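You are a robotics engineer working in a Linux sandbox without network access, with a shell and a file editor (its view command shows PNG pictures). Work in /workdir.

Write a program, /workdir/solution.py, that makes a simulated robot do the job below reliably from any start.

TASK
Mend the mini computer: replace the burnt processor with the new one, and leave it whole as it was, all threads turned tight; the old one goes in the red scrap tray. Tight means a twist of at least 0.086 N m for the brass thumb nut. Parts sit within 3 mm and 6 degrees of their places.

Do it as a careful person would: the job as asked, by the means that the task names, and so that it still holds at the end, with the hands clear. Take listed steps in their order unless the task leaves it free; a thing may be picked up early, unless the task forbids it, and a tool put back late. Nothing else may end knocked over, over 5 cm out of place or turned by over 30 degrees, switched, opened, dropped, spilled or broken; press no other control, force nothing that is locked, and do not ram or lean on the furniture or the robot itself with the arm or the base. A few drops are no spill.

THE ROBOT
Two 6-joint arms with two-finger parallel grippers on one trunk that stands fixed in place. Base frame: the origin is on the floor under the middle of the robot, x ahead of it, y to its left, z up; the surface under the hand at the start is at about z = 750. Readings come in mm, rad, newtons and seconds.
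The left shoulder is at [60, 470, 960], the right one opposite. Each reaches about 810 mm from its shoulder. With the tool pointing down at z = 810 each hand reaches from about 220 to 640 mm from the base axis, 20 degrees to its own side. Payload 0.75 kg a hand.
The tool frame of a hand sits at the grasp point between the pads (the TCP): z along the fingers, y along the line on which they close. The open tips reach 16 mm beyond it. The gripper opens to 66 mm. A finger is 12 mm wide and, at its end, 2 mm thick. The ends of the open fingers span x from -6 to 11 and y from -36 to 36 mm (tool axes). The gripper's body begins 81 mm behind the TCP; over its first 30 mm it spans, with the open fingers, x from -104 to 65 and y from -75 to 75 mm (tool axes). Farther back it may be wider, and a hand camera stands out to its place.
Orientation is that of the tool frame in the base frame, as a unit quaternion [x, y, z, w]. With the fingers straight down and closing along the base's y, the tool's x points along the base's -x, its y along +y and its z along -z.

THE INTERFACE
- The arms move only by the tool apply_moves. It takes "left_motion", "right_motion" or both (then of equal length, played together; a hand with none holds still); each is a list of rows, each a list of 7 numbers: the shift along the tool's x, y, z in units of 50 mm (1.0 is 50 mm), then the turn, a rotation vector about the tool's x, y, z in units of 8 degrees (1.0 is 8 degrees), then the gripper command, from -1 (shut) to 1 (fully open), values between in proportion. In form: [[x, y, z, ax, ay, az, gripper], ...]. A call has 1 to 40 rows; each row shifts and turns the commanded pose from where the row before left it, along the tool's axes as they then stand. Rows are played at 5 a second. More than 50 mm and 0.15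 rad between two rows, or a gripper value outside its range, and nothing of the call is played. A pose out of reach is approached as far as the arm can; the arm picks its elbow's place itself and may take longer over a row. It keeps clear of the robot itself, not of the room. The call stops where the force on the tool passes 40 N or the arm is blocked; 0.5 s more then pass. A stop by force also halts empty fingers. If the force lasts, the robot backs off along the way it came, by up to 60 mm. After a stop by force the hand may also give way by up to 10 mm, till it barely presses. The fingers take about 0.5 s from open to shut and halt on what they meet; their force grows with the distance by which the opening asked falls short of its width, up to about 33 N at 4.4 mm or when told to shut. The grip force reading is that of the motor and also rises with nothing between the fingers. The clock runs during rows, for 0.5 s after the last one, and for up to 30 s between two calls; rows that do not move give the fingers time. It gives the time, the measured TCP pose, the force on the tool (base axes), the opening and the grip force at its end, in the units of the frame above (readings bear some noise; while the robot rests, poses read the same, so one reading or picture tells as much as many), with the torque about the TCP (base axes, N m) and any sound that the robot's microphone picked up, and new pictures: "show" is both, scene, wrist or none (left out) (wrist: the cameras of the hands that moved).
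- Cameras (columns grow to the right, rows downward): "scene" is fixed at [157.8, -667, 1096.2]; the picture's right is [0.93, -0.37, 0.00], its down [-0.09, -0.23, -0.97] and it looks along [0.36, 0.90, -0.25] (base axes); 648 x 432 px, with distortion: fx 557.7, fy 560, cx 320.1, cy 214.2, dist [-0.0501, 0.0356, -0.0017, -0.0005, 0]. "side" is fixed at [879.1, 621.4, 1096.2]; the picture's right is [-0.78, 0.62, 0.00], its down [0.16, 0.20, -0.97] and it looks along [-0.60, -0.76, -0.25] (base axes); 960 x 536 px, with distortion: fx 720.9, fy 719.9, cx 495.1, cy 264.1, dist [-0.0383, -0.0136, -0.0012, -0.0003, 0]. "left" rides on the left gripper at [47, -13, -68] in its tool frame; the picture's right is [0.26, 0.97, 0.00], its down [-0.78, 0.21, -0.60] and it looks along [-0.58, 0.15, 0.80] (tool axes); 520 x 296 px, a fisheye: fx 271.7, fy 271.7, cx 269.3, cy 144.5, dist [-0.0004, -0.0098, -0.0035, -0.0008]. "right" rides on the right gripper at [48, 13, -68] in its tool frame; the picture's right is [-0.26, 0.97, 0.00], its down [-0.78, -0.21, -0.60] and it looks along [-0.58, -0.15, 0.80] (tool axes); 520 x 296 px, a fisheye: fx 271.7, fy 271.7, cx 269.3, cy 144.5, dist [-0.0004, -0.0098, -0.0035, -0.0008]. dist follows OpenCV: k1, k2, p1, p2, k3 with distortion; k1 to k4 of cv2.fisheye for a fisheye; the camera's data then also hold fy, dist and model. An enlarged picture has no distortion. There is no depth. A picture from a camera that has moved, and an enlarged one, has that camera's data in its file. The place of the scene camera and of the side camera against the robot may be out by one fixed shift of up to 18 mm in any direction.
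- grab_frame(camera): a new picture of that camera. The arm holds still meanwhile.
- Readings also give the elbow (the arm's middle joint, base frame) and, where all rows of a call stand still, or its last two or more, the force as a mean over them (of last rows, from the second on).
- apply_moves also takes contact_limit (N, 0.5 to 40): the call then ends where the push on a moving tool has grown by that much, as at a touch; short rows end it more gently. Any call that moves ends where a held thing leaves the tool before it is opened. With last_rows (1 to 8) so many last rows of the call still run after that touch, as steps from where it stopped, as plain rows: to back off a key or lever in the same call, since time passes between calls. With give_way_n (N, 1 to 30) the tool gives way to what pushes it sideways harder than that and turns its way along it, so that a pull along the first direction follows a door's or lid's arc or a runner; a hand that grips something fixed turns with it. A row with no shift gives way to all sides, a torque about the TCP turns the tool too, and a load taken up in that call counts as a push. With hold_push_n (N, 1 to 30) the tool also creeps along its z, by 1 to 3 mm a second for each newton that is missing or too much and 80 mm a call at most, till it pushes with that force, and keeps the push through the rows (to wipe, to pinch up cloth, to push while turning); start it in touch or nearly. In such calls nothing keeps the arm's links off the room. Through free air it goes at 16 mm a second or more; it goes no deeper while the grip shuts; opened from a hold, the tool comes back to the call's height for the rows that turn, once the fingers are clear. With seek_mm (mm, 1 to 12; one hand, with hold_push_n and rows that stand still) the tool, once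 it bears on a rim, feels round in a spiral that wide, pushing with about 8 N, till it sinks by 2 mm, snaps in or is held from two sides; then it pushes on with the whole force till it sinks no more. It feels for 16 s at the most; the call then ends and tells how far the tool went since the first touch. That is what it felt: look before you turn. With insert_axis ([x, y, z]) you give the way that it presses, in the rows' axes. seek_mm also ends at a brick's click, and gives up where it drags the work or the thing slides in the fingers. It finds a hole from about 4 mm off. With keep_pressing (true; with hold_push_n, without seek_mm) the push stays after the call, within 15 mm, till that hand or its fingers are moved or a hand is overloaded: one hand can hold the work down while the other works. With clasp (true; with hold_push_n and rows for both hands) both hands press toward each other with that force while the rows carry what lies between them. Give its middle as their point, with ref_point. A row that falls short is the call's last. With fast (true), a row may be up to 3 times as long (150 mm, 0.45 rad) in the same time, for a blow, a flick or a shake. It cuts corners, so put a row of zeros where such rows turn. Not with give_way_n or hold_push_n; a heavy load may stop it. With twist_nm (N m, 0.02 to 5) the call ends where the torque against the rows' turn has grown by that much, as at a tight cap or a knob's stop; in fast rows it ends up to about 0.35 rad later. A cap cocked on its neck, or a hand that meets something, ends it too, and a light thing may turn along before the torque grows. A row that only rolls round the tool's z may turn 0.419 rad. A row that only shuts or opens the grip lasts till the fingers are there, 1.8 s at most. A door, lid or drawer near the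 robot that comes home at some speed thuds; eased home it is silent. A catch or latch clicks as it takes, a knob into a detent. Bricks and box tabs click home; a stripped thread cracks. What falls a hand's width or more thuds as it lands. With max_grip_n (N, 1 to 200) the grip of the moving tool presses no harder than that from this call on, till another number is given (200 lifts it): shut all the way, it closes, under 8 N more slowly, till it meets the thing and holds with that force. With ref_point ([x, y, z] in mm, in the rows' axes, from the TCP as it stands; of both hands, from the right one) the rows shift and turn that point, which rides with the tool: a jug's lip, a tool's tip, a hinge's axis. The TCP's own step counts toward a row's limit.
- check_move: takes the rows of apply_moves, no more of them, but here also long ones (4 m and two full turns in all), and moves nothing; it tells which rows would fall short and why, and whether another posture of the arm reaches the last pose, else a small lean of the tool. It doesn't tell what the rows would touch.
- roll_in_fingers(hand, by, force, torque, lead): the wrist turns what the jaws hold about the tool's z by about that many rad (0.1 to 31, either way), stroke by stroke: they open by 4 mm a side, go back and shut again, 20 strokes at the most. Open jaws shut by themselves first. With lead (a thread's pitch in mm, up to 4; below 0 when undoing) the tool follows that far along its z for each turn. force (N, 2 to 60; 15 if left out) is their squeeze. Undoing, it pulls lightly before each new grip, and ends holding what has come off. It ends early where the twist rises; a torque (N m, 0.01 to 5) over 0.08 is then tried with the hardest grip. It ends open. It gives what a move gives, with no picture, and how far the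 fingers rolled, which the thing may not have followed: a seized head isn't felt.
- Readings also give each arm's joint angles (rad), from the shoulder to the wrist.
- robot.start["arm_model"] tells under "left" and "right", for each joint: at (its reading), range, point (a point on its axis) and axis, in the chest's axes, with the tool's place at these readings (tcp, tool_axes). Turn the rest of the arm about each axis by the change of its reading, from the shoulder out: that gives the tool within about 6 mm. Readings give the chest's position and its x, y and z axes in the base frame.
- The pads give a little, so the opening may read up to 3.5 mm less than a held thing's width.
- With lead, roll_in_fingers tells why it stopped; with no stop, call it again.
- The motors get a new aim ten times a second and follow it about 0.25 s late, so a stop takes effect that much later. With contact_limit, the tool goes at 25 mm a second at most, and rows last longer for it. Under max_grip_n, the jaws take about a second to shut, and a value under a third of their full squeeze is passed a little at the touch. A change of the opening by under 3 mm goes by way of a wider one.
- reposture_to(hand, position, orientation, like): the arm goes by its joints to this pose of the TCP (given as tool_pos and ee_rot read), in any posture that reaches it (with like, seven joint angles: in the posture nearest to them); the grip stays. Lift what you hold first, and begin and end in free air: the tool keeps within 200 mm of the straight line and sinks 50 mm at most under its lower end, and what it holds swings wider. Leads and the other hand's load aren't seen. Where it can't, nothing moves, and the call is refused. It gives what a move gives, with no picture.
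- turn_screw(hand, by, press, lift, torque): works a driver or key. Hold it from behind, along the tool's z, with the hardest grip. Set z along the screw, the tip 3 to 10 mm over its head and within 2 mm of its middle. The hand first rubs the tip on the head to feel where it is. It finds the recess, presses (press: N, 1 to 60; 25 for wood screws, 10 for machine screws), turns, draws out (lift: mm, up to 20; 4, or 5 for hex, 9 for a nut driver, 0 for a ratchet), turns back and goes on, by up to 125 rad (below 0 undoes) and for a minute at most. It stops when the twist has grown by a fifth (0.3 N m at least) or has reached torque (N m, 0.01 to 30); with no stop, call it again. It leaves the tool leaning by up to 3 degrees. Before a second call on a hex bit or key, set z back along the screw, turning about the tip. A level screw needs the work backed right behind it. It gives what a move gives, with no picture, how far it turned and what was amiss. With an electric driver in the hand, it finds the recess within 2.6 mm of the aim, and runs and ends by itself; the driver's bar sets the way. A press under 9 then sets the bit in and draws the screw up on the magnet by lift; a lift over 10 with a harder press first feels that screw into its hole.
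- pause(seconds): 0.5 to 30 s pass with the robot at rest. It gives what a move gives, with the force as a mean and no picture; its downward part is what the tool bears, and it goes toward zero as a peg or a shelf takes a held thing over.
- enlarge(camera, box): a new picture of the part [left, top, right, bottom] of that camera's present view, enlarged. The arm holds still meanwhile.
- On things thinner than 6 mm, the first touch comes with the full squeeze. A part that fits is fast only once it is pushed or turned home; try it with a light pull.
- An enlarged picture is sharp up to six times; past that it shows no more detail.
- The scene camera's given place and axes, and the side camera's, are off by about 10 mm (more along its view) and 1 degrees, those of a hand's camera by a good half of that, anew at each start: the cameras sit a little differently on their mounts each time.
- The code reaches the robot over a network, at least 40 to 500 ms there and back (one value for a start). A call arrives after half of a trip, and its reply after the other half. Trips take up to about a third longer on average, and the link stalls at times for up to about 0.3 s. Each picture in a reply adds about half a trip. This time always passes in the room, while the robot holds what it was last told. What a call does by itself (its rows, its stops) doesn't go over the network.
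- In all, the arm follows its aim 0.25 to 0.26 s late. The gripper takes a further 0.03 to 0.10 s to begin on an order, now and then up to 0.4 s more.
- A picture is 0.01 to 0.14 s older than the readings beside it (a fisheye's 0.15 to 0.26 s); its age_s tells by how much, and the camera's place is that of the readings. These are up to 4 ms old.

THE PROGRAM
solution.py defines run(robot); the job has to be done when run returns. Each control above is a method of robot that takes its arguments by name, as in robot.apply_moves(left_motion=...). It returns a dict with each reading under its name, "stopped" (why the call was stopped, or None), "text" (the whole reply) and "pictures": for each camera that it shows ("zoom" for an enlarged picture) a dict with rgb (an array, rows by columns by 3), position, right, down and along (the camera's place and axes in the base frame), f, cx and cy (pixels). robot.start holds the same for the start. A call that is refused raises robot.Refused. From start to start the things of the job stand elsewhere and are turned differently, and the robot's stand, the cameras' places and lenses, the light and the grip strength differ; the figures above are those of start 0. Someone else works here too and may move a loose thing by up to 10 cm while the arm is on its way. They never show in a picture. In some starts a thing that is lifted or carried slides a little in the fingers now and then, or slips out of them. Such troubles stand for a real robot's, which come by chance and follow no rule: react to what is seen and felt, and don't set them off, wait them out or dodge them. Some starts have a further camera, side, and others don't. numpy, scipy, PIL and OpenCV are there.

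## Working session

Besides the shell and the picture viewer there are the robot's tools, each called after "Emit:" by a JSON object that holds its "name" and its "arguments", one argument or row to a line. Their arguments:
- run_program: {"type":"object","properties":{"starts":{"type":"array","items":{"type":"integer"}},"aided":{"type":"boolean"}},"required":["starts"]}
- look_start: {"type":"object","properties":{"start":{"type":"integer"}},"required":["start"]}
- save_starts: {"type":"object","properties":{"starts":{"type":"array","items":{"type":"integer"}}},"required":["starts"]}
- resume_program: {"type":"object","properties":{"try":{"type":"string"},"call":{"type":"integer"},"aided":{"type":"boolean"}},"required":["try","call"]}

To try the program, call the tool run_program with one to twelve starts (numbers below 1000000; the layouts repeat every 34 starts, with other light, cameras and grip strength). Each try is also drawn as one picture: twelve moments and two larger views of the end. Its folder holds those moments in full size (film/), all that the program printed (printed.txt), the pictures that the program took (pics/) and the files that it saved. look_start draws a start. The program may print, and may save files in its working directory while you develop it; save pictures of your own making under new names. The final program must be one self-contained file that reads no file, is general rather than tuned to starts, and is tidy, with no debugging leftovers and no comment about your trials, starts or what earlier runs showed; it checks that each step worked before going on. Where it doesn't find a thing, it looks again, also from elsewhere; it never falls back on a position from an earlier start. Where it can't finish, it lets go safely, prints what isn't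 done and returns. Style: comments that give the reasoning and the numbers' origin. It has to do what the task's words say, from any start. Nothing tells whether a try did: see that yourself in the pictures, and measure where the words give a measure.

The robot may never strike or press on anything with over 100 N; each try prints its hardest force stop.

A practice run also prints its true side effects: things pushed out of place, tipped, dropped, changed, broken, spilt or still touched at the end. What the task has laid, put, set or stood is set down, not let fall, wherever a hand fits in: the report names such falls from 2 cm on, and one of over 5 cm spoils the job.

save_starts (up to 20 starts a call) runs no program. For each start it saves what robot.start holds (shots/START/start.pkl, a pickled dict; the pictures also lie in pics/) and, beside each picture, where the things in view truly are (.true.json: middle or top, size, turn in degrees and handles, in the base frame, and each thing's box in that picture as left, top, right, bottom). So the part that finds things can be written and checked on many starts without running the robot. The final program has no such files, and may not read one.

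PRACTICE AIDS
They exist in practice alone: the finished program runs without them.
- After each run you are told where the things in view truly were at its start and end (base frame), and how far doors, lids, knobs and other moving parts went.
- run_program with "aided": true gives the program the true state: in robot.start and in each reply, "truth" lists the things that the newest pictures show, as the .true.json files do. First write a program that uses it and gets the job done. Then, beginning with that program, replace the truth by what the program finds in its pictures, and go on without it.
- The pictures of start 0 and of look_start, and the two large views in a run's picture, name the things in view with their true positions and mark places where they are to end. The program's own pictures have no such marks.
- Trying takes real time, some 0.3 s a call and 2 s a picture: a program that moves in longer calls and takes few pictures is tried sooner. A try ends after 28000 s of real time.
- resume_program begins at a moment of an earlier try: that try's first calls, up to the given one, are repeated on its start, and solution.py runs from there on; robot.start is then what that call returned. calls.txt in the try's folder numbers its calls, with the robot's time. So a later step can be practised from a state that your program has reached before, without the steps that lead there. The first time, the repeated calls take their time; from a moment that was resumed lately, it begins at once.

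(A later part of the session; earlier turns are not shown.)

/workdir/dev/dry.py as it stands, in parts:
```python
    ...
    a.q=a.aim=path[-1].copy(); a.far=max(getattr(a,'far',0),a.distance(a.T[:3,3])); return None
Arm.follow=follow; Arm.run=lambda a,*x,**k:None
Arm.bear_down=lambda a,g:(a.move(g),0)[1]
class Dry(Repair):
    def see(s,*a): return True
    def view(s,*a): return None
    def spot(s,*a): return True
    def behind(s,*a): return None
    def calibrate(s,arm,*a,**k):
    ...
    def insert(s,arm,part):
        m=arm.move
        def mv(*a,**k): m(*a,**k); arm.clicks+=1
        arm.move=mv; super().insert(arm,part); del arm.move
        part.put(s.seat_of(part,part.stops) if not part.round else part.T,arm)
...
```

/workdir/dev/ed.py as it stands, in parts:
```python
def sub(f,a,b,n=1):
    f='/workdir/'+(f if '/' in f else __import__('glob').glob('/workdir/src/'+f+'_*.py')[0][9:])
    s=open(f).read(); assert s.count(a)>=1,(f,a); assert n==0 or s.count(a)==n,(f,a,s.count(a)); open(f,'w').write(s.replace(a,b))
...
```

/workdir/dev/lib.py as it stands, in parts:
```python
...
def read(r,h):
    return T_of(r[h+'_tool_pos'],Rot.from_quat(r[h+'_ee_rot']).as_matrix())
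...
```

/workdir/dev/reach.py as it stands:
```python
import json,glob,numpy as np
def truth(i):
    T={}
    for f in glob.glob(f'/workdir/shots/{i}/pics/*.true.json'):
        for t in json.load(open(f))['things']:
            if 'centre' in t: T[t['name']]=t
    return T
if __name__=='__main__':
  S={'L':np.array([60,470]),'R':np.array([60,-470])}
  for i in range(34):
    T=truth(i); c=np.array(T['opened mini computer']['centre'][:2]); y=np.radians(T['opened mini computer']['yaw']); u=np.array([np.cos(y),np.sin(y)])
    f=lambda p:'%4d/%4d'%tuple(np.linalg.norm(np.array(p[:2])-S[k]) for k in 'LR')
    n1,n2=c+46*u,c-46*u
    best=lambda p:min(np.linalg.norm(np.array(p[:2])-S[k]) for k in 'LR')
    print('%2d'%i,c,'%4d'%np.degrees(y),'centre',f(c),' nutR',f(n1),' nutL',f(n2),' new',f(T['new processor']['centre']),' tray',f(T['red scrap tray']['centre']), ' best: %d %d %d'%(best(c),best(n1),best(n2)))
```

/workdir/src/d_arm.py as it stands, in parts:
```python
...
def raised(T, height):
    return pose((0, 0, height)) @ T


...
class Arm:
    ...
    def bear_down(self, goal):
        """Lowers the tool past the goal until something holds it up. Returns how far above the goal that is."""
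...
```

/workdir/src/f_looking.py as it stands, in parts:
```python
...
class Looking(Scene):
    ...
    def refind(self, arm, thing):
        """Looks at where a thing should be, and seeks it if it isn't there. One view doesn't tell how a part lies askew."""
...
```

```bash
cd /workdir; cat src/h_handling.py
```

```text
# ----------------------------------------------------------------------------
# Taking, putting, sliding and screwing
# ----------------------------------------------------------------------------

STROKE = 2.7        # the wrist rolls to 3.05 rad either way
WALL = 3.2
TWIST = 0.13        # N m: half as much again as is asked for, and half of what makes the fingers slip


class Handling(Planning):
    def check(self, arm, *things):
        if not self.see(arm, *things):
            raise Trouble(f"{things[-1].name} isn't seen where it should be")

    def approach(self, arm, thing, grip, clear, beside, far=22):
        """Brings the open fingers to just before the grip (a tool pose in the thing's frame); from clear back they touch nothing."""
        self.travel(arm, backed(thing.T @ grip, clear + far))
        self.check(arm, thing)
        for _ in range(3):
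            arm.settle(backed(thing.T @ grip, clear + 4), beside, 3)
            self.check(arm, thing)
            if np.hypot(*gap_between(thing.T @ grip, arm.T)[:2]) < beside + 0.3:
                break

    def usual_grip(self, arm, part):
        """Across a part's y, from the side that suits the wrist both here and at the seat. None where that won't do."""
        if not (self.sits(part) or self.stands(part)):
            return None
        # In the socket the fingertips have to land on its ledge, which ends 2.8 mm beyond the processor.
        arm.opening = 41.5 if part in (self.old, self.new) and self.sits(part) else part.opening
        scrap = part is self.old and part.carrier is None
        grips = [[flat(0, 0, 0, yaw) @ pose((part.grip[0], 0, part.grip[1] + 4 * np.sin(lean))) @ tipped(lean)
                  for yaw in np.arange(0, 6.28, part.period if part.round or scrap else np.pi)]
                 for lean in np.arange(0, 21 if scrap else 1, 5) * DEG]
        places = [part.T] if part.round or part in (self.old, self.rest) else [part.T, self.seat_of(part)]
        return self.grip_among(arm, part, grips, places)

    def take(self, arm, part):
        """Grips a part, however it lies, and lifts it clear of its pins or guides."""
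        thin, inside = part in (self.old, self.new), part.carrier is self.computer
        grip = self.usual_grip(arm, part)
        usual, part.span = grip is not None, part.size[1]
        if not usual:
            try:
                grip, arm.opening, part.span = self.any_grip(arm, part)
            except TooFar as far:
                if inside and arm is self.left:
                    self.slide(self.work_place(tool=far.tool))
                raise
            part.failed.append(part.T @ grip)       # until it has worked
        clear, far = (part.size[2] - part.grip[1], 22) if usual else (14, 36)
        self.approach(arm, part, grip, clear, 1.2 if arm.opening < part.span + 6 else 1.6, far)
        goal = part.T @ grip
        if usual and part.grip[1] == 0 and (inside or part.T[2, 3] < self.bench.height + REST_HEIGHT / 2):
            arm.bear_down(goal)         # it is only 4 mm thick: the fingertips go right down to what it lies on
        else:
            arm.settle(raised(goal, -0.3), 2, 1.1 if thin or not usual else 1.8, touching=True)
        if gap_between(arm.T, goal)[2] > 2.6:
            raise Trouble(f"the fingers didn't get down beside {part.name}")
        arm.grip(0)
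        if not part.fits(arm.gap):
            part.doubt = 25 * (not usual)       # what was seen may not have been the part
            raise Trouble(f"the fingers didn't close on {part.name}")
        part.put(part.T, arm)
        part.fast = False
        if not inside:
            arm.move(raised(arm.T, 12), speed=25, touching=True)
        else:       # something may overhang a small part that has fallen in
            self.draw_out(arm, part, backed(arm.T, 45) if part.small and not usual else raised(arm.T, part.catch + 7))
        self.check(arm, part)
        part.failed.clear()

    def draw_out(self, arm, part, goal):
        """A part that is caught in the computer would take it along, so it is left there."""
        low = arm.T
        stopped = arm.follow(arm.line([goal], 25), touching=True)
        if part.fits(arm.gap) and (stopped or goal[2, 3] - arm.T[2, 3] > 9):
            with contextlib.suppress(Trouble):
                arm.move(low, speed=25, touching=True)
            part.put(part.T, self.computer)
            raise Trouble(f"{part.name} is caught")
        arm.insist(stopped)

    def let_go(self, arm, part, carrier):
        part.put(part.T, carrier)
        arm.grip(min(part.opening, part.span + 14))
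        part.span = part.size[1]
        arm.move(backed(arm.T, part.size[2] - part.grip[1] + 15), speed=50)
        if not self.see(arm, part):
            self.refind(arm, part)

    def set_down(self, arm, part, choose):
        """Sets the held part down at choose(arm, part), asked again once the place has been seen from close by."""
        place = choose(arm, part)
        for _ in range(4):
            self.travel(arm, raised(self.holding(arm, part, place), 26))
            view = self.view(arm)
            seen = self.spot(view, part)
            if seen:
                self.bench.note(self.behind(view), anew=True)
            with contextlib.suppress(Trouble):      # it may have swung in the fingers, and the place be out of reach now
                if self.bench.room([])(apply(self.holding(arm, part, place) @ part.local, part.box())).min() > 0:
                    break
            place = choose(arm, part)
        self.lower(arm, part, place, seen)

    def lower(self, arm, part, place, seen=True):
        """A part that isn't seen in the fingers has swung in them: it is lowered until it bears, however high that is."""
        goal = self.holding(arm, part, place)
        for height in (0,) if seen else (18, 9, 0):
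            arm.move(raised(goal, height + 5), speed=60, touching=not seen)
            above = arm.bear_down(raised(goal, height))
            if above > (-2 if height else -99):
                break
        if above > (6 if seen else 12):
            self.bench.wood[self.bench.under(part, 10)] = 0
            raise Trouble(f"something is in the way of {part.name}")
        if tilt_of(part.T) < 40 * DEG:
            part.put(flat(*part.T[:2, 3], min(part.T[2, 3], place[2, 3] + 1), yaw_of(part.T)), arm)
        self.let_go(arm, part, None)

    def park(self, arm, part):
        """Stands a part on the bench. A nut that lies upside down is turned in two goes."""
        for _ in range(4):
            if part.carrier is not arm:
                self.take(arm, part)
            self.set_down(arm, part, self.parking)
            if self.stands(part):
                return
        raise Trouble(f"{part.name} doesn't stay upright")

    def insert(self, arm, part):
        """Lines the held part up over its seat by eye, and lowers it. It goes on only if it is seen to have entered."""
        def tool(height):
            if part.local[2, 2] > -np.cos(12 * DEG):
                raise Trouble(f"{part.name} hangs askew in the fingers")
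            if not part.round:
                return self.seat_of(part, height) @ inv(part.local)
            T = self.seat_of(part, height)
            return T @ flat(0, 0, 0, -arm.twist(T @ inv(part.local))) @ inv(part.local)

        def lowest():
            """Fingertips that stick out below the part land first; it drops that much when it is let go."""
            tips = apply(inv(part.local), [(TIP_X + x, 0, TIP) for x in (-5, 5)])
            return part.stops + np.clip(-tips[:, 2].min(), 0, 2.5)

        self.travel(arm, tool(part.catch + 14))
        self.check(arm, self.computer, part)
        clicks = arm.clicks
        for _ in range(12):
            arm.settle(tool(part.catch + 4), 0.8 * part.play, 2)
            self.check(arm, self.computer, part)
            if self.misfit(part)[0] > part.play:
                continue
            arm.move(tool(part.catch - 4), speed=20, touching=True)
            self.check(arm, self.computer, part)
            beside, height, _ = self.misfit(part)
            if beside < part.play + 0.5 and height < max(part.catch - 1.2, lowest() + 1.5):
                break
            arm.move(raised(arm.T, 8), speed=30)
        else:
            raise Trouble(f"{part.name} doesn't go onto its seat")
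        # The bracket is fast only once it has been pressed home, which is heard.
        for depth in (3, 6, 10, 14, None):
            if self.misfit(part)[1] < lowest() + 1.3 and (part is not self.bracket or arm.clicks > clicks):
                part.fast = not part.round
                return
            if depth is None:
                raise Trouble(f"{part.name} doesn't go all the way down")
            arm.move(tool(part.stops - depth), speed=20, touching=True)
            self.check(arm, self.computer, part)

    def wall_grip(self, arm, goal):
        """A grip on a long wall of the case, between the sockets and a corner, and how far toward the goal it serves."""
        def free(grip):
            hand = apply(start @ grip, np.vstack([finger_points(arm.opening), BODY]))
            return all(part.shape.distance(apply(inv(part.T), hand)).min() > 3 for part in strays)

        def lever(site):
            """The twist (mm times the drag) that the grip has to give; the drag acts about 70 mm from the middle."""
            x, y, *_, yaw = gap_between(start, goal)
            return abs(70 ** 2 * yaw - site[0, 3] * y + site[1, 3] * x) / np.linalg.norm((x, y, 70 * yaw, 1))

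        start = level(self.computer.T)
        strays = [part for part in self.things if part.carrier is self.computer and not self.sits(part)]
        sites = [flat(a * 63, b * (CASE[1] - WALL) / 2, BOARD) for a, b in CORNERS]
        grips = [(lever(site) + 1.5 * lean / DEG, site @ flat(0, 0, 4 * np.sin(lean), yaw) @ tipped(lean))
                 for site in sites for yaw in (0, np.pi) for lean in np.arange(0, 31, 5) * DEG]
        for share in (1, 0.7, 0.4):
            way = [between(start, goal, part) for part in np.linspace(0, share, 4)]
            twists = [max(abs(arm.twist(T @ grip)) for T in way) for _, grip in grips]
            order = np.argsort([cost + 8 * twist for (cost, _), twist in zip(grips, twists)])
            grip = self.grip_among(arm, self.computer, ([grips[k][1]] for k in order if twists[k] < 2.2 and free(grips[k][1])), way, 75, 8)
            if grip is not None:
                return grip, way[-1]
        raise Trouble("the computer is out of reach")

    def slide(self, goal):
        """Draws the computer over the bench by its wall."""
        arm, computer = self.left, self.computer
        arm.opening = 14
        grip, goal = self.wall_grip(arm, goal)
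        self.approach(arm, computer, grip, RIM - BOARD, 1.8)
        if arm.bear_down(computer.T @ grip) > 3:
            raise Trouble("the fingers didn't get down beside the case's wall")
        arm.grip(0)
        if not 0.8 < arm.gap < WALL + 1:
            raise Trouble("the fingers didn't close on the case's wall")
        start, held, sink, lead = level(computer.T), inv(arm.T) @ computer.T, 1.0, 0.0
        goal[:2, 3] += 3 * unit(goal[:2, 3] - start[:2, 3])     # its drag holds the stiffer joints back by about this
        count = 1 + int(np.linalg.norm(gap_between(start, goal) / np.repeat([30, 12 * DEG], 3)))
        try:
            # Each leg makes up for what the last one showed: the arm's sag, which would lift the fingers off the wall,
            # and the lag of the waist, which is so soft that the drag holds it back by up to 0.08 rad.
            for share in np.minimum(np.arange(1, count + 4) / count, 1):
                T = between(start, goal, share) @ inv(held)
                arm.move(raised(arm.swung(T, lead), -sink), speed=25, touching=True)
                lag = arm.bearing(T[:3, 3]) - arm.bearing(arm.T[:3, 3])
                sink, lead = np.clip(sink + arm.T[2, 3] - T[2, 3] - 0.5, -3, 9), np.clip(lead + lag, -0.1, 0.1)
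                if share == 1 and abs(lag) < 0.01 or arm.gap > WALL + 1.5:      # done, or the wall twists in the fingers
                    break
            arm.relax()
        finally:
            computer.put(flat(*(arm.T @ held)[:2, 3], self.bench.height, yaw_of(arm.T @ held)))
        arm.grip(14)
        arm.move(raised(arm.T, 43), speed=60)
        self.refind(arm, computer)

    def grip_nut(self, arm, nut, roll, tight):
        """With the fingers open round a nut: rolls to the start of a stroke, centres the wrist's axis on it, and grips.

        The pads lie to one side of that axis. Below the height tight the nut goes toward their middle, or the twist
        would roll it out; not always, since turning it off the axis drags the computer along.
        """
        arm.insist(arm.roll(roll))
        self.check(arm, nut)
        goal = self.computer.T @ pointing_down(nut.local[:3, 3] + (0, 0, nut.grip[1] + TIP), heading(inv(self.computer.T) @ arm.T))
        if self.misfit(nut)[1] < tight or nut.escapes:
            goal = goal @ pose((-0.7 * TIP_X, 0, 0))
        off = arm.T[:3, 3] - goal[:3, 3]
        if np.hypot(*off[:2]) > 1.0 or abs(off[2]) > 1.6:
            arm.settle(goal, 1.0, 1.6, tries=4)
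        arm.grip(0)
        if not nut.fits(arm.gap):
            raise Trouble("the fingers didn't close on the thumb nut")

    def turn_nut(self, arm, nut, roll, **options):
        """Turns the gripped nut, and tells whether the twist ended that. Its facets change the opening by 1 mm."""
        gap = arm.gap
        stopped = arm.roll(roll, **options)
        if arm.gap < gap - 1.8:
            nut.escapes += 1
            raise Trouble("the thumb nut has rolled out of the fingers")
        if stopped and "torque" in stopped:
            return True
        arm.insist(stopped)
        return False

    def around_nut(self, arm, nut):
        grip = self.usual_grip(arm, nut)
        if grip is None:
            raise Trouble("the thumb nut is out of reach")
        nut.span = nut.size[1]
        self.approach(arm, nut, grip, nut.size[2] - nut.grip[1], 1.6)
        arm.settle(nut.T @ grip, 2, 1.6, touching=True)

    def comes_off(self, arm, nut):
        """Tries the gripped nut with a short lift. If the thread still holds it, the hand goes down again."""
        low = arm.T
        nut.put(nut.T, arm)
        try:
            arm.move(raised(low, 6), speed=20, touching=True)
            if self.see(arm, self.computer, nut) and self.misfit(nut)[1] > nut.stops + 2:
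                return True
            arm.move(low, speed=20, touching=True)
        except Trouble:
            pass
        nut.put(self.seat_of(nut, nut.stops), self.computer)
        return False

    def unscrew(self, arm, nut):
        """Turns a nut off its stud, and ends holding it. A stroke raises it by 0.6 mm."""
        self.around_nut(arm, nut)
        for stroke in range(14):
            self.grip_nut(arm, nut, STROKE, -9 if stroke else 1.8)
            nut.fast = False
            nearly_free = self.misfit(nut)[1] > nut.stops - 0.5
            self.turn_nut(arm, nut, -STROKE)
            if nearly_free and self.comes_off(arm, nut):
                return arm.move(raised(arm.T, nut.catch), speed=25, touching=True)
            arm.grip(nut.opening)
        raise Trouble("the thumb nut doesn't come off")

    def screw_down(self, arm, nut, stops):
        """With the fingers open round a nut on its stud: turns it until the twist has ended so many strokes in a row."""
        count = strokes_low = 0
        for _ in range(18):
            self.grip_nut(arm, nut, -STROKE, 1.4)
            low = self.misfit(nut)[1] < 2.6
            strokes_low += low
            # Six strokes are more than the last 2.6 mm take: by then it is a weak grip that slips before the twist is there.
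            weak = strokes_low > 6 or nut.escapes > 2
            felt = self.turn_nut(arm, nut, STROKE, twist_nm=0.1 if weak else TWIST) and low
            arm.grip(nut.opening)
            count = count + 1 if felt and arm.rolled < 1.5 - STROKE else int(felt)
            if count == stops:
                return
        raise Trouble("the thumb nut doesn't get tight")

    def ease_off(self, arm, nut):
        """The bar rocks on the heat sink, so a nut that is alone on it goes 4 rad too deep: this turns it back by that."""
        self.grip_nut(arm, nut, STROKE, 1.8)
        self.turn_nut(arm, nut, STROKE - 4)
        arm.grip(nut.opening)

    def leave_nut(self, arm, nut):
        arm.move(raised(arm.T, 22), speed=50)
        self.check(arm, nut)
```

```bash
cd /workdir; cat src/i_job.py
```

```text
# ----------------------------------------------------------------------------
# The job
# ----------------------------------------------------------------------------

class Repair(Handling):
    """Each step goes by where the things are, so it can be begun again after a mishap."""

    def __init__(self, robot):
        super().__init__(robot)
        self.arm = self.left    # the one at work; the other keeps out of its way
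        self.ready = set()      # the arms whose errors have been measured
        self.corner = None      # the corner of the socket that the yellow triangle belongs in

    def mending(self):
        parts = [self.bracket, *self.nuts, self.bar, self.sink]
        steps = [("find the computer and the new processor", self.get_ready), ("bring the computer within reach", self.bring_near)]
        steps += [(f"take out {part.name}", self.take_out, part) for part in parts]
        steps += [("note how the processor lies", self.note_corner, self.old), (f"take out {self.old.name}", self.take_out, self.old)]
        steps += [(f"put in {part.name}", self.put_in, part) for part in (self.new, self.sink, self.bar, *self.nuts)]
        steps += [(f"tighten {nut.name}", self.tighten, nut) for nut in self.nuts[::-1]]
        return steps + [(f"put in {self.bracket.name}", self.put_in, self.bracket)]

    def tidying(self):
        return [("slide the computer back", self.slide_back), ("put the chip rest back", self.put_back, self.rest),
                (f"put {self.old.name} in the tray", self.scrap, self.old)]

    def get_ready(self):
        for arm in (self.right, self.left):
            self.learn_eye(arm)
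        self.withdraw(self.right)
        self.find(self.left, self.computer, 3)
        self.calibrate(self.left, 3)
        self.survey(self.left)
        self.ready.add(self.left)
        self.computer.home, self.rest.home = self.computer.T, self.rest.T

    def switch_to(self, arm):
        """Clears the other arm out of the way, and measures this one's errors if that is still to do."""
        if arm is not self.arm:
            self.withdraw(self.arm)
            self.arm = arm
        if arm not in self.ready:
            self.calibrate(arm, 3, anchored=True)
            self.ready.add(arm)

    def spare_reach(self, T):
        return REACH - self.stud_reach(*place_of(T))[0]

    def bring_near(self):
        """Slides the computer to where the left hand can turn both nuts. The chip rest may have to make way."""
        arm, start = self.left, self.computer.T
        for margin in (8, 4, 0, -4):
            if self.spare_reach(self.computer.T) > margin:
                break
            goal = self.work_place()
            if self.spare_reach(goal) < 20:
                better = self.work_place(but=[self.rest])
                if self.spare_reach(better) > self.spare_reach(goal) + 5:
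                    goal = better
                    self.take(arm, self.rest)
                    self.set_down(arm, self.rest, lambda *both: self.parking(*both, better))
            self.slide(goal)
        if np.linalg.norm(self.computer.T[:2, 3] - start[:2, 3]) > 60:
            self.calibrate(arm, 0.7)        # the arm's errors change with its posture
        if self.spare_reach(self.computer.T) < -8:
            raise Trouble("the computer can't be brought within reach")

    def astray(self, thing, *place):
        """How far a thing is (or would be, at the place) from where it stood, 1 degree counting as 2 mm. 50 are allowed."""
        (x, y, yaw), (x0, y0, yaw0) = place or place_of(thing.T), place_of(thing.home)
        return np.hypot(np.hypot(x - x0, y - y0), 2 * wrap(yaw - yaw0) / DEG)

    def slide_back(self):
        for near in (20, 22, 26, 30):
            if self.astray(self.computer) < near:
                return
            self.slide(self.slide_goal(lambda *place: 3 * self.astray(self.computer, *place), 4))
        if self.astray(self.computer) > 38:
            raise Trouble("the computer isn't back in its place")

    def put_back(self, part):
        if self.astray(part) > 30:
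            if part.carrier is not self.left:
                self.take(self.left, part)
            self.set_down(self.left, part, self.homing)

    def take_out(self, part):
        if part.round and self.sits(part):
            self.unscrew(self.arm, part)
        if not self.stands(part):
            self.park(self.arm, part)

    def read_corner(self, part):
        """Looks at a processor from straight above, where its yellow triangle shows whichever way it lies."""
        for distance, swing in ((150, 0), (170, 0.6), (170, -0.6)):
            self.gaze(self.arm, part.middle, distance, swing, 10 * DEG)
            view = self.view(self.arm)
            if part.carrier is self.computer:
                self.spot(view, self.computer)
            if self.spot(view, part):
                corner = self.marked_corner(view, part)
                if corner is not None:
                    return corner
        raise Trouble(f"the mark on {part.name} isn't seen")

    def note_corner(self, part):
        self.corner = self.read_corner(part)

    def align_axes(self, part):
        """Turns the new processor's frame so that its seat is the one with the triangle where the old one's was."""
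        part.local = part.local @ flat(0, 0, 0, (self.read_corner(part) - self.corner) * np.pi / 2)

    def put_in(self, part):
        arm = self.arm
        if part is self.new and (self.stands(part) or part.carrier is self.computer and tilt_of(part.T) < 4 * DEG):
            self.align_axes(part)
        if not self.sits(part) or part is self.bracket and not part.fast:
            if self.usual_grip(arm, part) is None:
                self.park(arm, part)
                if part is self.new:
                    self.align_axes(part)
            self.take(arm, part)
            self.insert(arm, part)
            if part.round:
                part.put(part.T, self.computer)
                arm.grip(part.opening)
            else:
                self.let_go(arm, part, self.computer)
            if part is self.new:
                self.align_axes(part)
        elif part.round:
            self.around_nut(arm, part)
        if part.round:
            alone = not all(map(self.sits, self.nuts))
            self.screw_down(arm, part, 1 if alone else 2)
            part.fast = not alone
            if alone:
                self.ease_off(arm, part)
            self.leave_nut(arm, part)
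        if not self.sits(part):
            raise Trouble(f"{part.name} doesn't sit in its place")

    def tighten(self, nut):
        if not nut.fast:
            self.put_in(nut)

    def in_tray(self, part):
        return part.carrier is None and np.all(np.abs(apply(inv(self.tray.T), part.middle) - (0, 0, 6)) < (32, 25, 7))

    def scrap(self, part):
        """Puts the burnt processor in the tray. Where no arm reaches both, it changes hands by way of the bench."""
        if not self.tray.known:
            self.switch_to(self.right)
            self.find(self.right, self.tray)
        if self.in_tray(part):
            return
        arm, other = sorted((self.left, self.right), key=lambda arm: max(arm.distance(self.tray.middle), REACH + 30))
        if part.carrier is other or (part.carrier is None and not self.can_take(arm, part)):
            self.switch_to(other)
            if part.carrier is not other:
                self.take(other, part)
            self.set_down(other, part, self.hand_over)
        self.switch_to(arm)
        if part.carrier is not arm:
            self.take(arm, part)
        self.gaze(arm, self.tray.middle, 200)
        self.check(arm, part, self.tray)
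        place = flat(*self.tray.T[:2, 3], self.bench.height + TRAY_FLOOR, arm.bearing(self.tray.middle) - heading(inv(self.footing(part))))
        self.travel(arm, raised(self.holding(arm, part, place), 32))
        self.check(arm, part, self.tray)
        self.lower(arm, part, pose(self.tray.T[:3, 3] - place[:3, 3] + (0, 0, TRAY_FLOOR)) @ place)
        if not self.in_tray(part):
            raise Trouble(f"{part.name} isn't in the tray")

    def can_take(self, arm, part):
        with contextlib.suppress(Trouble):
            if self.usual_grip(arm, part) is None:
                self.any_grip(arm, part)
            return arm.distance(part.middle) < REACH + 95
        return False

    def free_fingers(self, arm):
        """Opens the fingers a little and draws them back, unless they still hold their load."""
        load = self.load(arm)
        arm.run([arm.row()])
        if load and not (arm.opening == 0 and load.fits(arm.gap)):
            load.put(load.T)
            load.doubt = 60
        if self.load(arm) is None:
            if arm.opening == 0:
                arm.grip(arm.gap + 8)
            with contextlib.suppress(Trouble):
                arm.move(backed(arm.T, 20), speed=50)

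    def recover(self, part=None):
        """After a mishap: finds out anew where the computer and the part are."""
        arm = self.arm
        self.free_fingers(arm)
        if arm not in self.ready:
            return
        if self.load(arm):
            # It may have slid in the fingers, and it mustn't catch on anything when it is carried off.
            with contextlib.suppress(Trouble):
                arm.move(raised(arm.T, 20), speed=30, touching=True)
            self.see(arm, self.load(arm))
            self.set_down(arm, self.load(arm), self.parking)
        before = self.computer.T
        self.refind(arm, self.computer)
        if self.astray(self.computer, *place_of(before)) < 30 and np.linalg.norm((self.computer.T - before)[:2, 3]) > 25:
            self.computer.home = self.computer.T        # where someone else has put it, it may stay
        if self.new.carrier is self.rest and part in (None, self.new):
            self.refind(arm, self.rest)
        if part:
            self.refind(arm, part)
        if part is self.old and self.bracket.fast:
            if self.tray.known:
                self.refind(arm, self.tray)
        elif part:
            self.bring_near()

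    def attempt(self, step, *parts, tries=10):
        """Tells whether the step was done. A ValueError is what numpy makes of a view that shows nothing to fit."""
        for done in range(tries):
            try:
                if done:
                    self.recover(*parts)
                step(*parts)
                return True
            except (Trouble, ValueError, self.robot.Refused) as trouble:
                print(f"Setback: {trouble}.")
                if isinstance(trouble, Lost):
                    break
        return False

    def stand_clear(self):
        """Sets down what the hand may still hold, if need be where it first bears on something, and takes the hand away."""
        arm = self.arm
        self.free_fingers(arm)
        if self.load(arm):
            with contextlib.suppress(Trouble):
                self.set_down(arm, self.load(arm), self.parking)
        if self.load(arm):
            while arm.bear_down(raised(arm.T, -10)) < -2:
                pass
            self.load(arm).put(self.load(arm).T)
            self.free_fingers(arm)
        self.withdraw(arm)


def run(robot):
    job = Repair(robot)
    left = job.mending()
    while left and job.attempt(*left[0][1:]):
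        del left[0]
    left = left + job.tidying() if left else [step for step in job.tidying() if not job.attempt(*step[1:])]
    job.attempt(job.stand_clear, tries=3)
    print("Not done: " + "; ".join(name for name, *_ in left) + "." if left else "The computer is mended.")
```

```bash
cd /workdir; export OMP_NUM_THREADS=1 OPENBLAS_NUM_THREADS=1
cat dev/ed.py
python - <<'E'
import sys; sys.path.insert(0,'dev')
from ed import *
sub('i','''            while arm.bear_down(raised(arm.T, -10)) < -2:
                pass
''','''            while arm.T[2, 3] > self.bench.height + TIP and arm.bear_down(raised(arm.T, -10)) < -2:
                pass
''')
s=open('dev/dry.py').read()
s=s.replace("Arm.follow=follow;","Arm.relax=lambda a:None\nArm.follow=follow;").replace("    def view(s,*a): return None\n","    def view(s,*a): return None\n    def refind(s,*a): return None\n")
open('dev/dry.py','w').write(s)
E
(timeout 560 python dev/dry.py 0 $(seq 0 16) > /tmp/d0.txt 2>&1 &) ; timeout 560 python dev/dry.py 0 $(seq 17 33) > /tmp/d1.txt 2>&1; sleep 20; cat /tmp/d0.txt /tmp/d1.txt
```

```text
def sub(f,a,b,n=1):
    f='/workdir/'+(f if '/' in f else __import__('glob').glob('/workdir/src/'+f+'_*.py')[0][9:])
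    s=open(f).read(); assert s.count(a)>=1,(f,a); assert n==0 or s.count(a)==n,(f,a,s.count(a)); open(f,'w').write(s.replace(a,b))
def cut(f,start,end,new):
    f=__import__('glob').glob('/workdir/src/'+f+'_*.py')[0]; s=open(f).read(); assert s.count(start)==1,(start,s.count(start)); i=s.index(start); j=s.index(end,i) if end else len(s)
    open(f,'w').write(s[:i]+new+s[j:])
0 ok ['slide 64/-5', 'studs 560', 'slide 64/6', 'over 613 512'] 12s
1 ok ['slide 87/0', 'studs 563', 'slide 92/0', 'rest back 5', 'over 510 572'] 14s
2 ok ['slide 63/0', 'studs 561', 'slide 62/0', 'rest back 1', 'over 514 576'] 11s
3 ok ['studs 569'] 3s
4 ok ['studs 521', 'over 522 543'] 11s
5 ok ['studs 510', 'over 561 554'] 9s
6 ok ['studs 561', 'over 576 514'] 9s
7 ok ['slide 33/0', 'studs 560', 'slide 32/0', 'over 628 516'] 12s
8 ok ['slide 144/-23', 'studs 562', 'slide 144/23', 'rest back 3', 'over 517 617'] 13s
9 ok ['studs 476', 'over 565 501'] 10s
10 ok ['studs 571', 'over 616 622'] 12s
11 ok ['slide 51/-5', 'studs 563', 'slide 56/6', 'rest back 3', 'over 672 468'] 14s
12 ok ['slide 33/-29', 'studs 561', 'slide 32/29', 'over 576 499'] 12s
13 ok ['studs 521', 'over 566 472'] 11s
14 ok ['slide 69/0', 'studs 563', 'slide 69/0', 'over 523 558'] 13s
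15 ok ['slide 163/0', 'studs 560', 'slide 163/0', 'rest back 3', 'over 532 592'] 13s
16 ok ['slide 51/-6', 'studs 563', 'slide 51/5', 'over 665 458'] 12s
17 ok ['slide 155/0', 'studs 561', 'slide 155/0', 'rest back 0', 'over 543 563'] 12s
18 ok ['slide 33/0', 'studs 560', 'slide 33/0', 'over 574 567'] 13s
19 ok ['slide 204/-17', 'studs 562', 'slide 204/17', 'rest back 5', 'over 567 574'] 13s
20 ok ['studs 547', 'over 578 572'] 10s
21 ok ['studs 553', 'over 573 525'] 10s
22 ok ['slide 27/-29', 'studs 561', 'slide 32/30', 'over 569 563'] 11s
23 ok ['slide 24/0', 'studs 562', 'slide 24/0', 'over 578 572'] 13s
24 ok ['slide 33/0', 'studs 561', 'slide 32/0', 'over 458 581'] 11s
25 ok ['slide 105/0', 'studs 562', 'slide 105/0', 'rest back 3', 'over 497 561'] 13s
26 ok ['studs 479', 'over 562 527'] 12s
27 ok ['studs 534', 'over 561 512'] 10s
28 ok ['slide 45/0', 'studs 561', 'slide 45/0', 'over 512 561'] 13s
29 ok ['studs 527'] 3s
30 ok ['slide 63/-23', 'studs 560', 'slide 62/24', 'over 613 512'] 14s
31 ok ['studs 463'] 2s
32 ok ['studs 568', 'over 437 603'] 12s
33 ok ['studs 517', 'over 561 497'] 10s
```

```bash
cd /workdir; cp -r src /tmp/src_035
```

```text
(no output)
```

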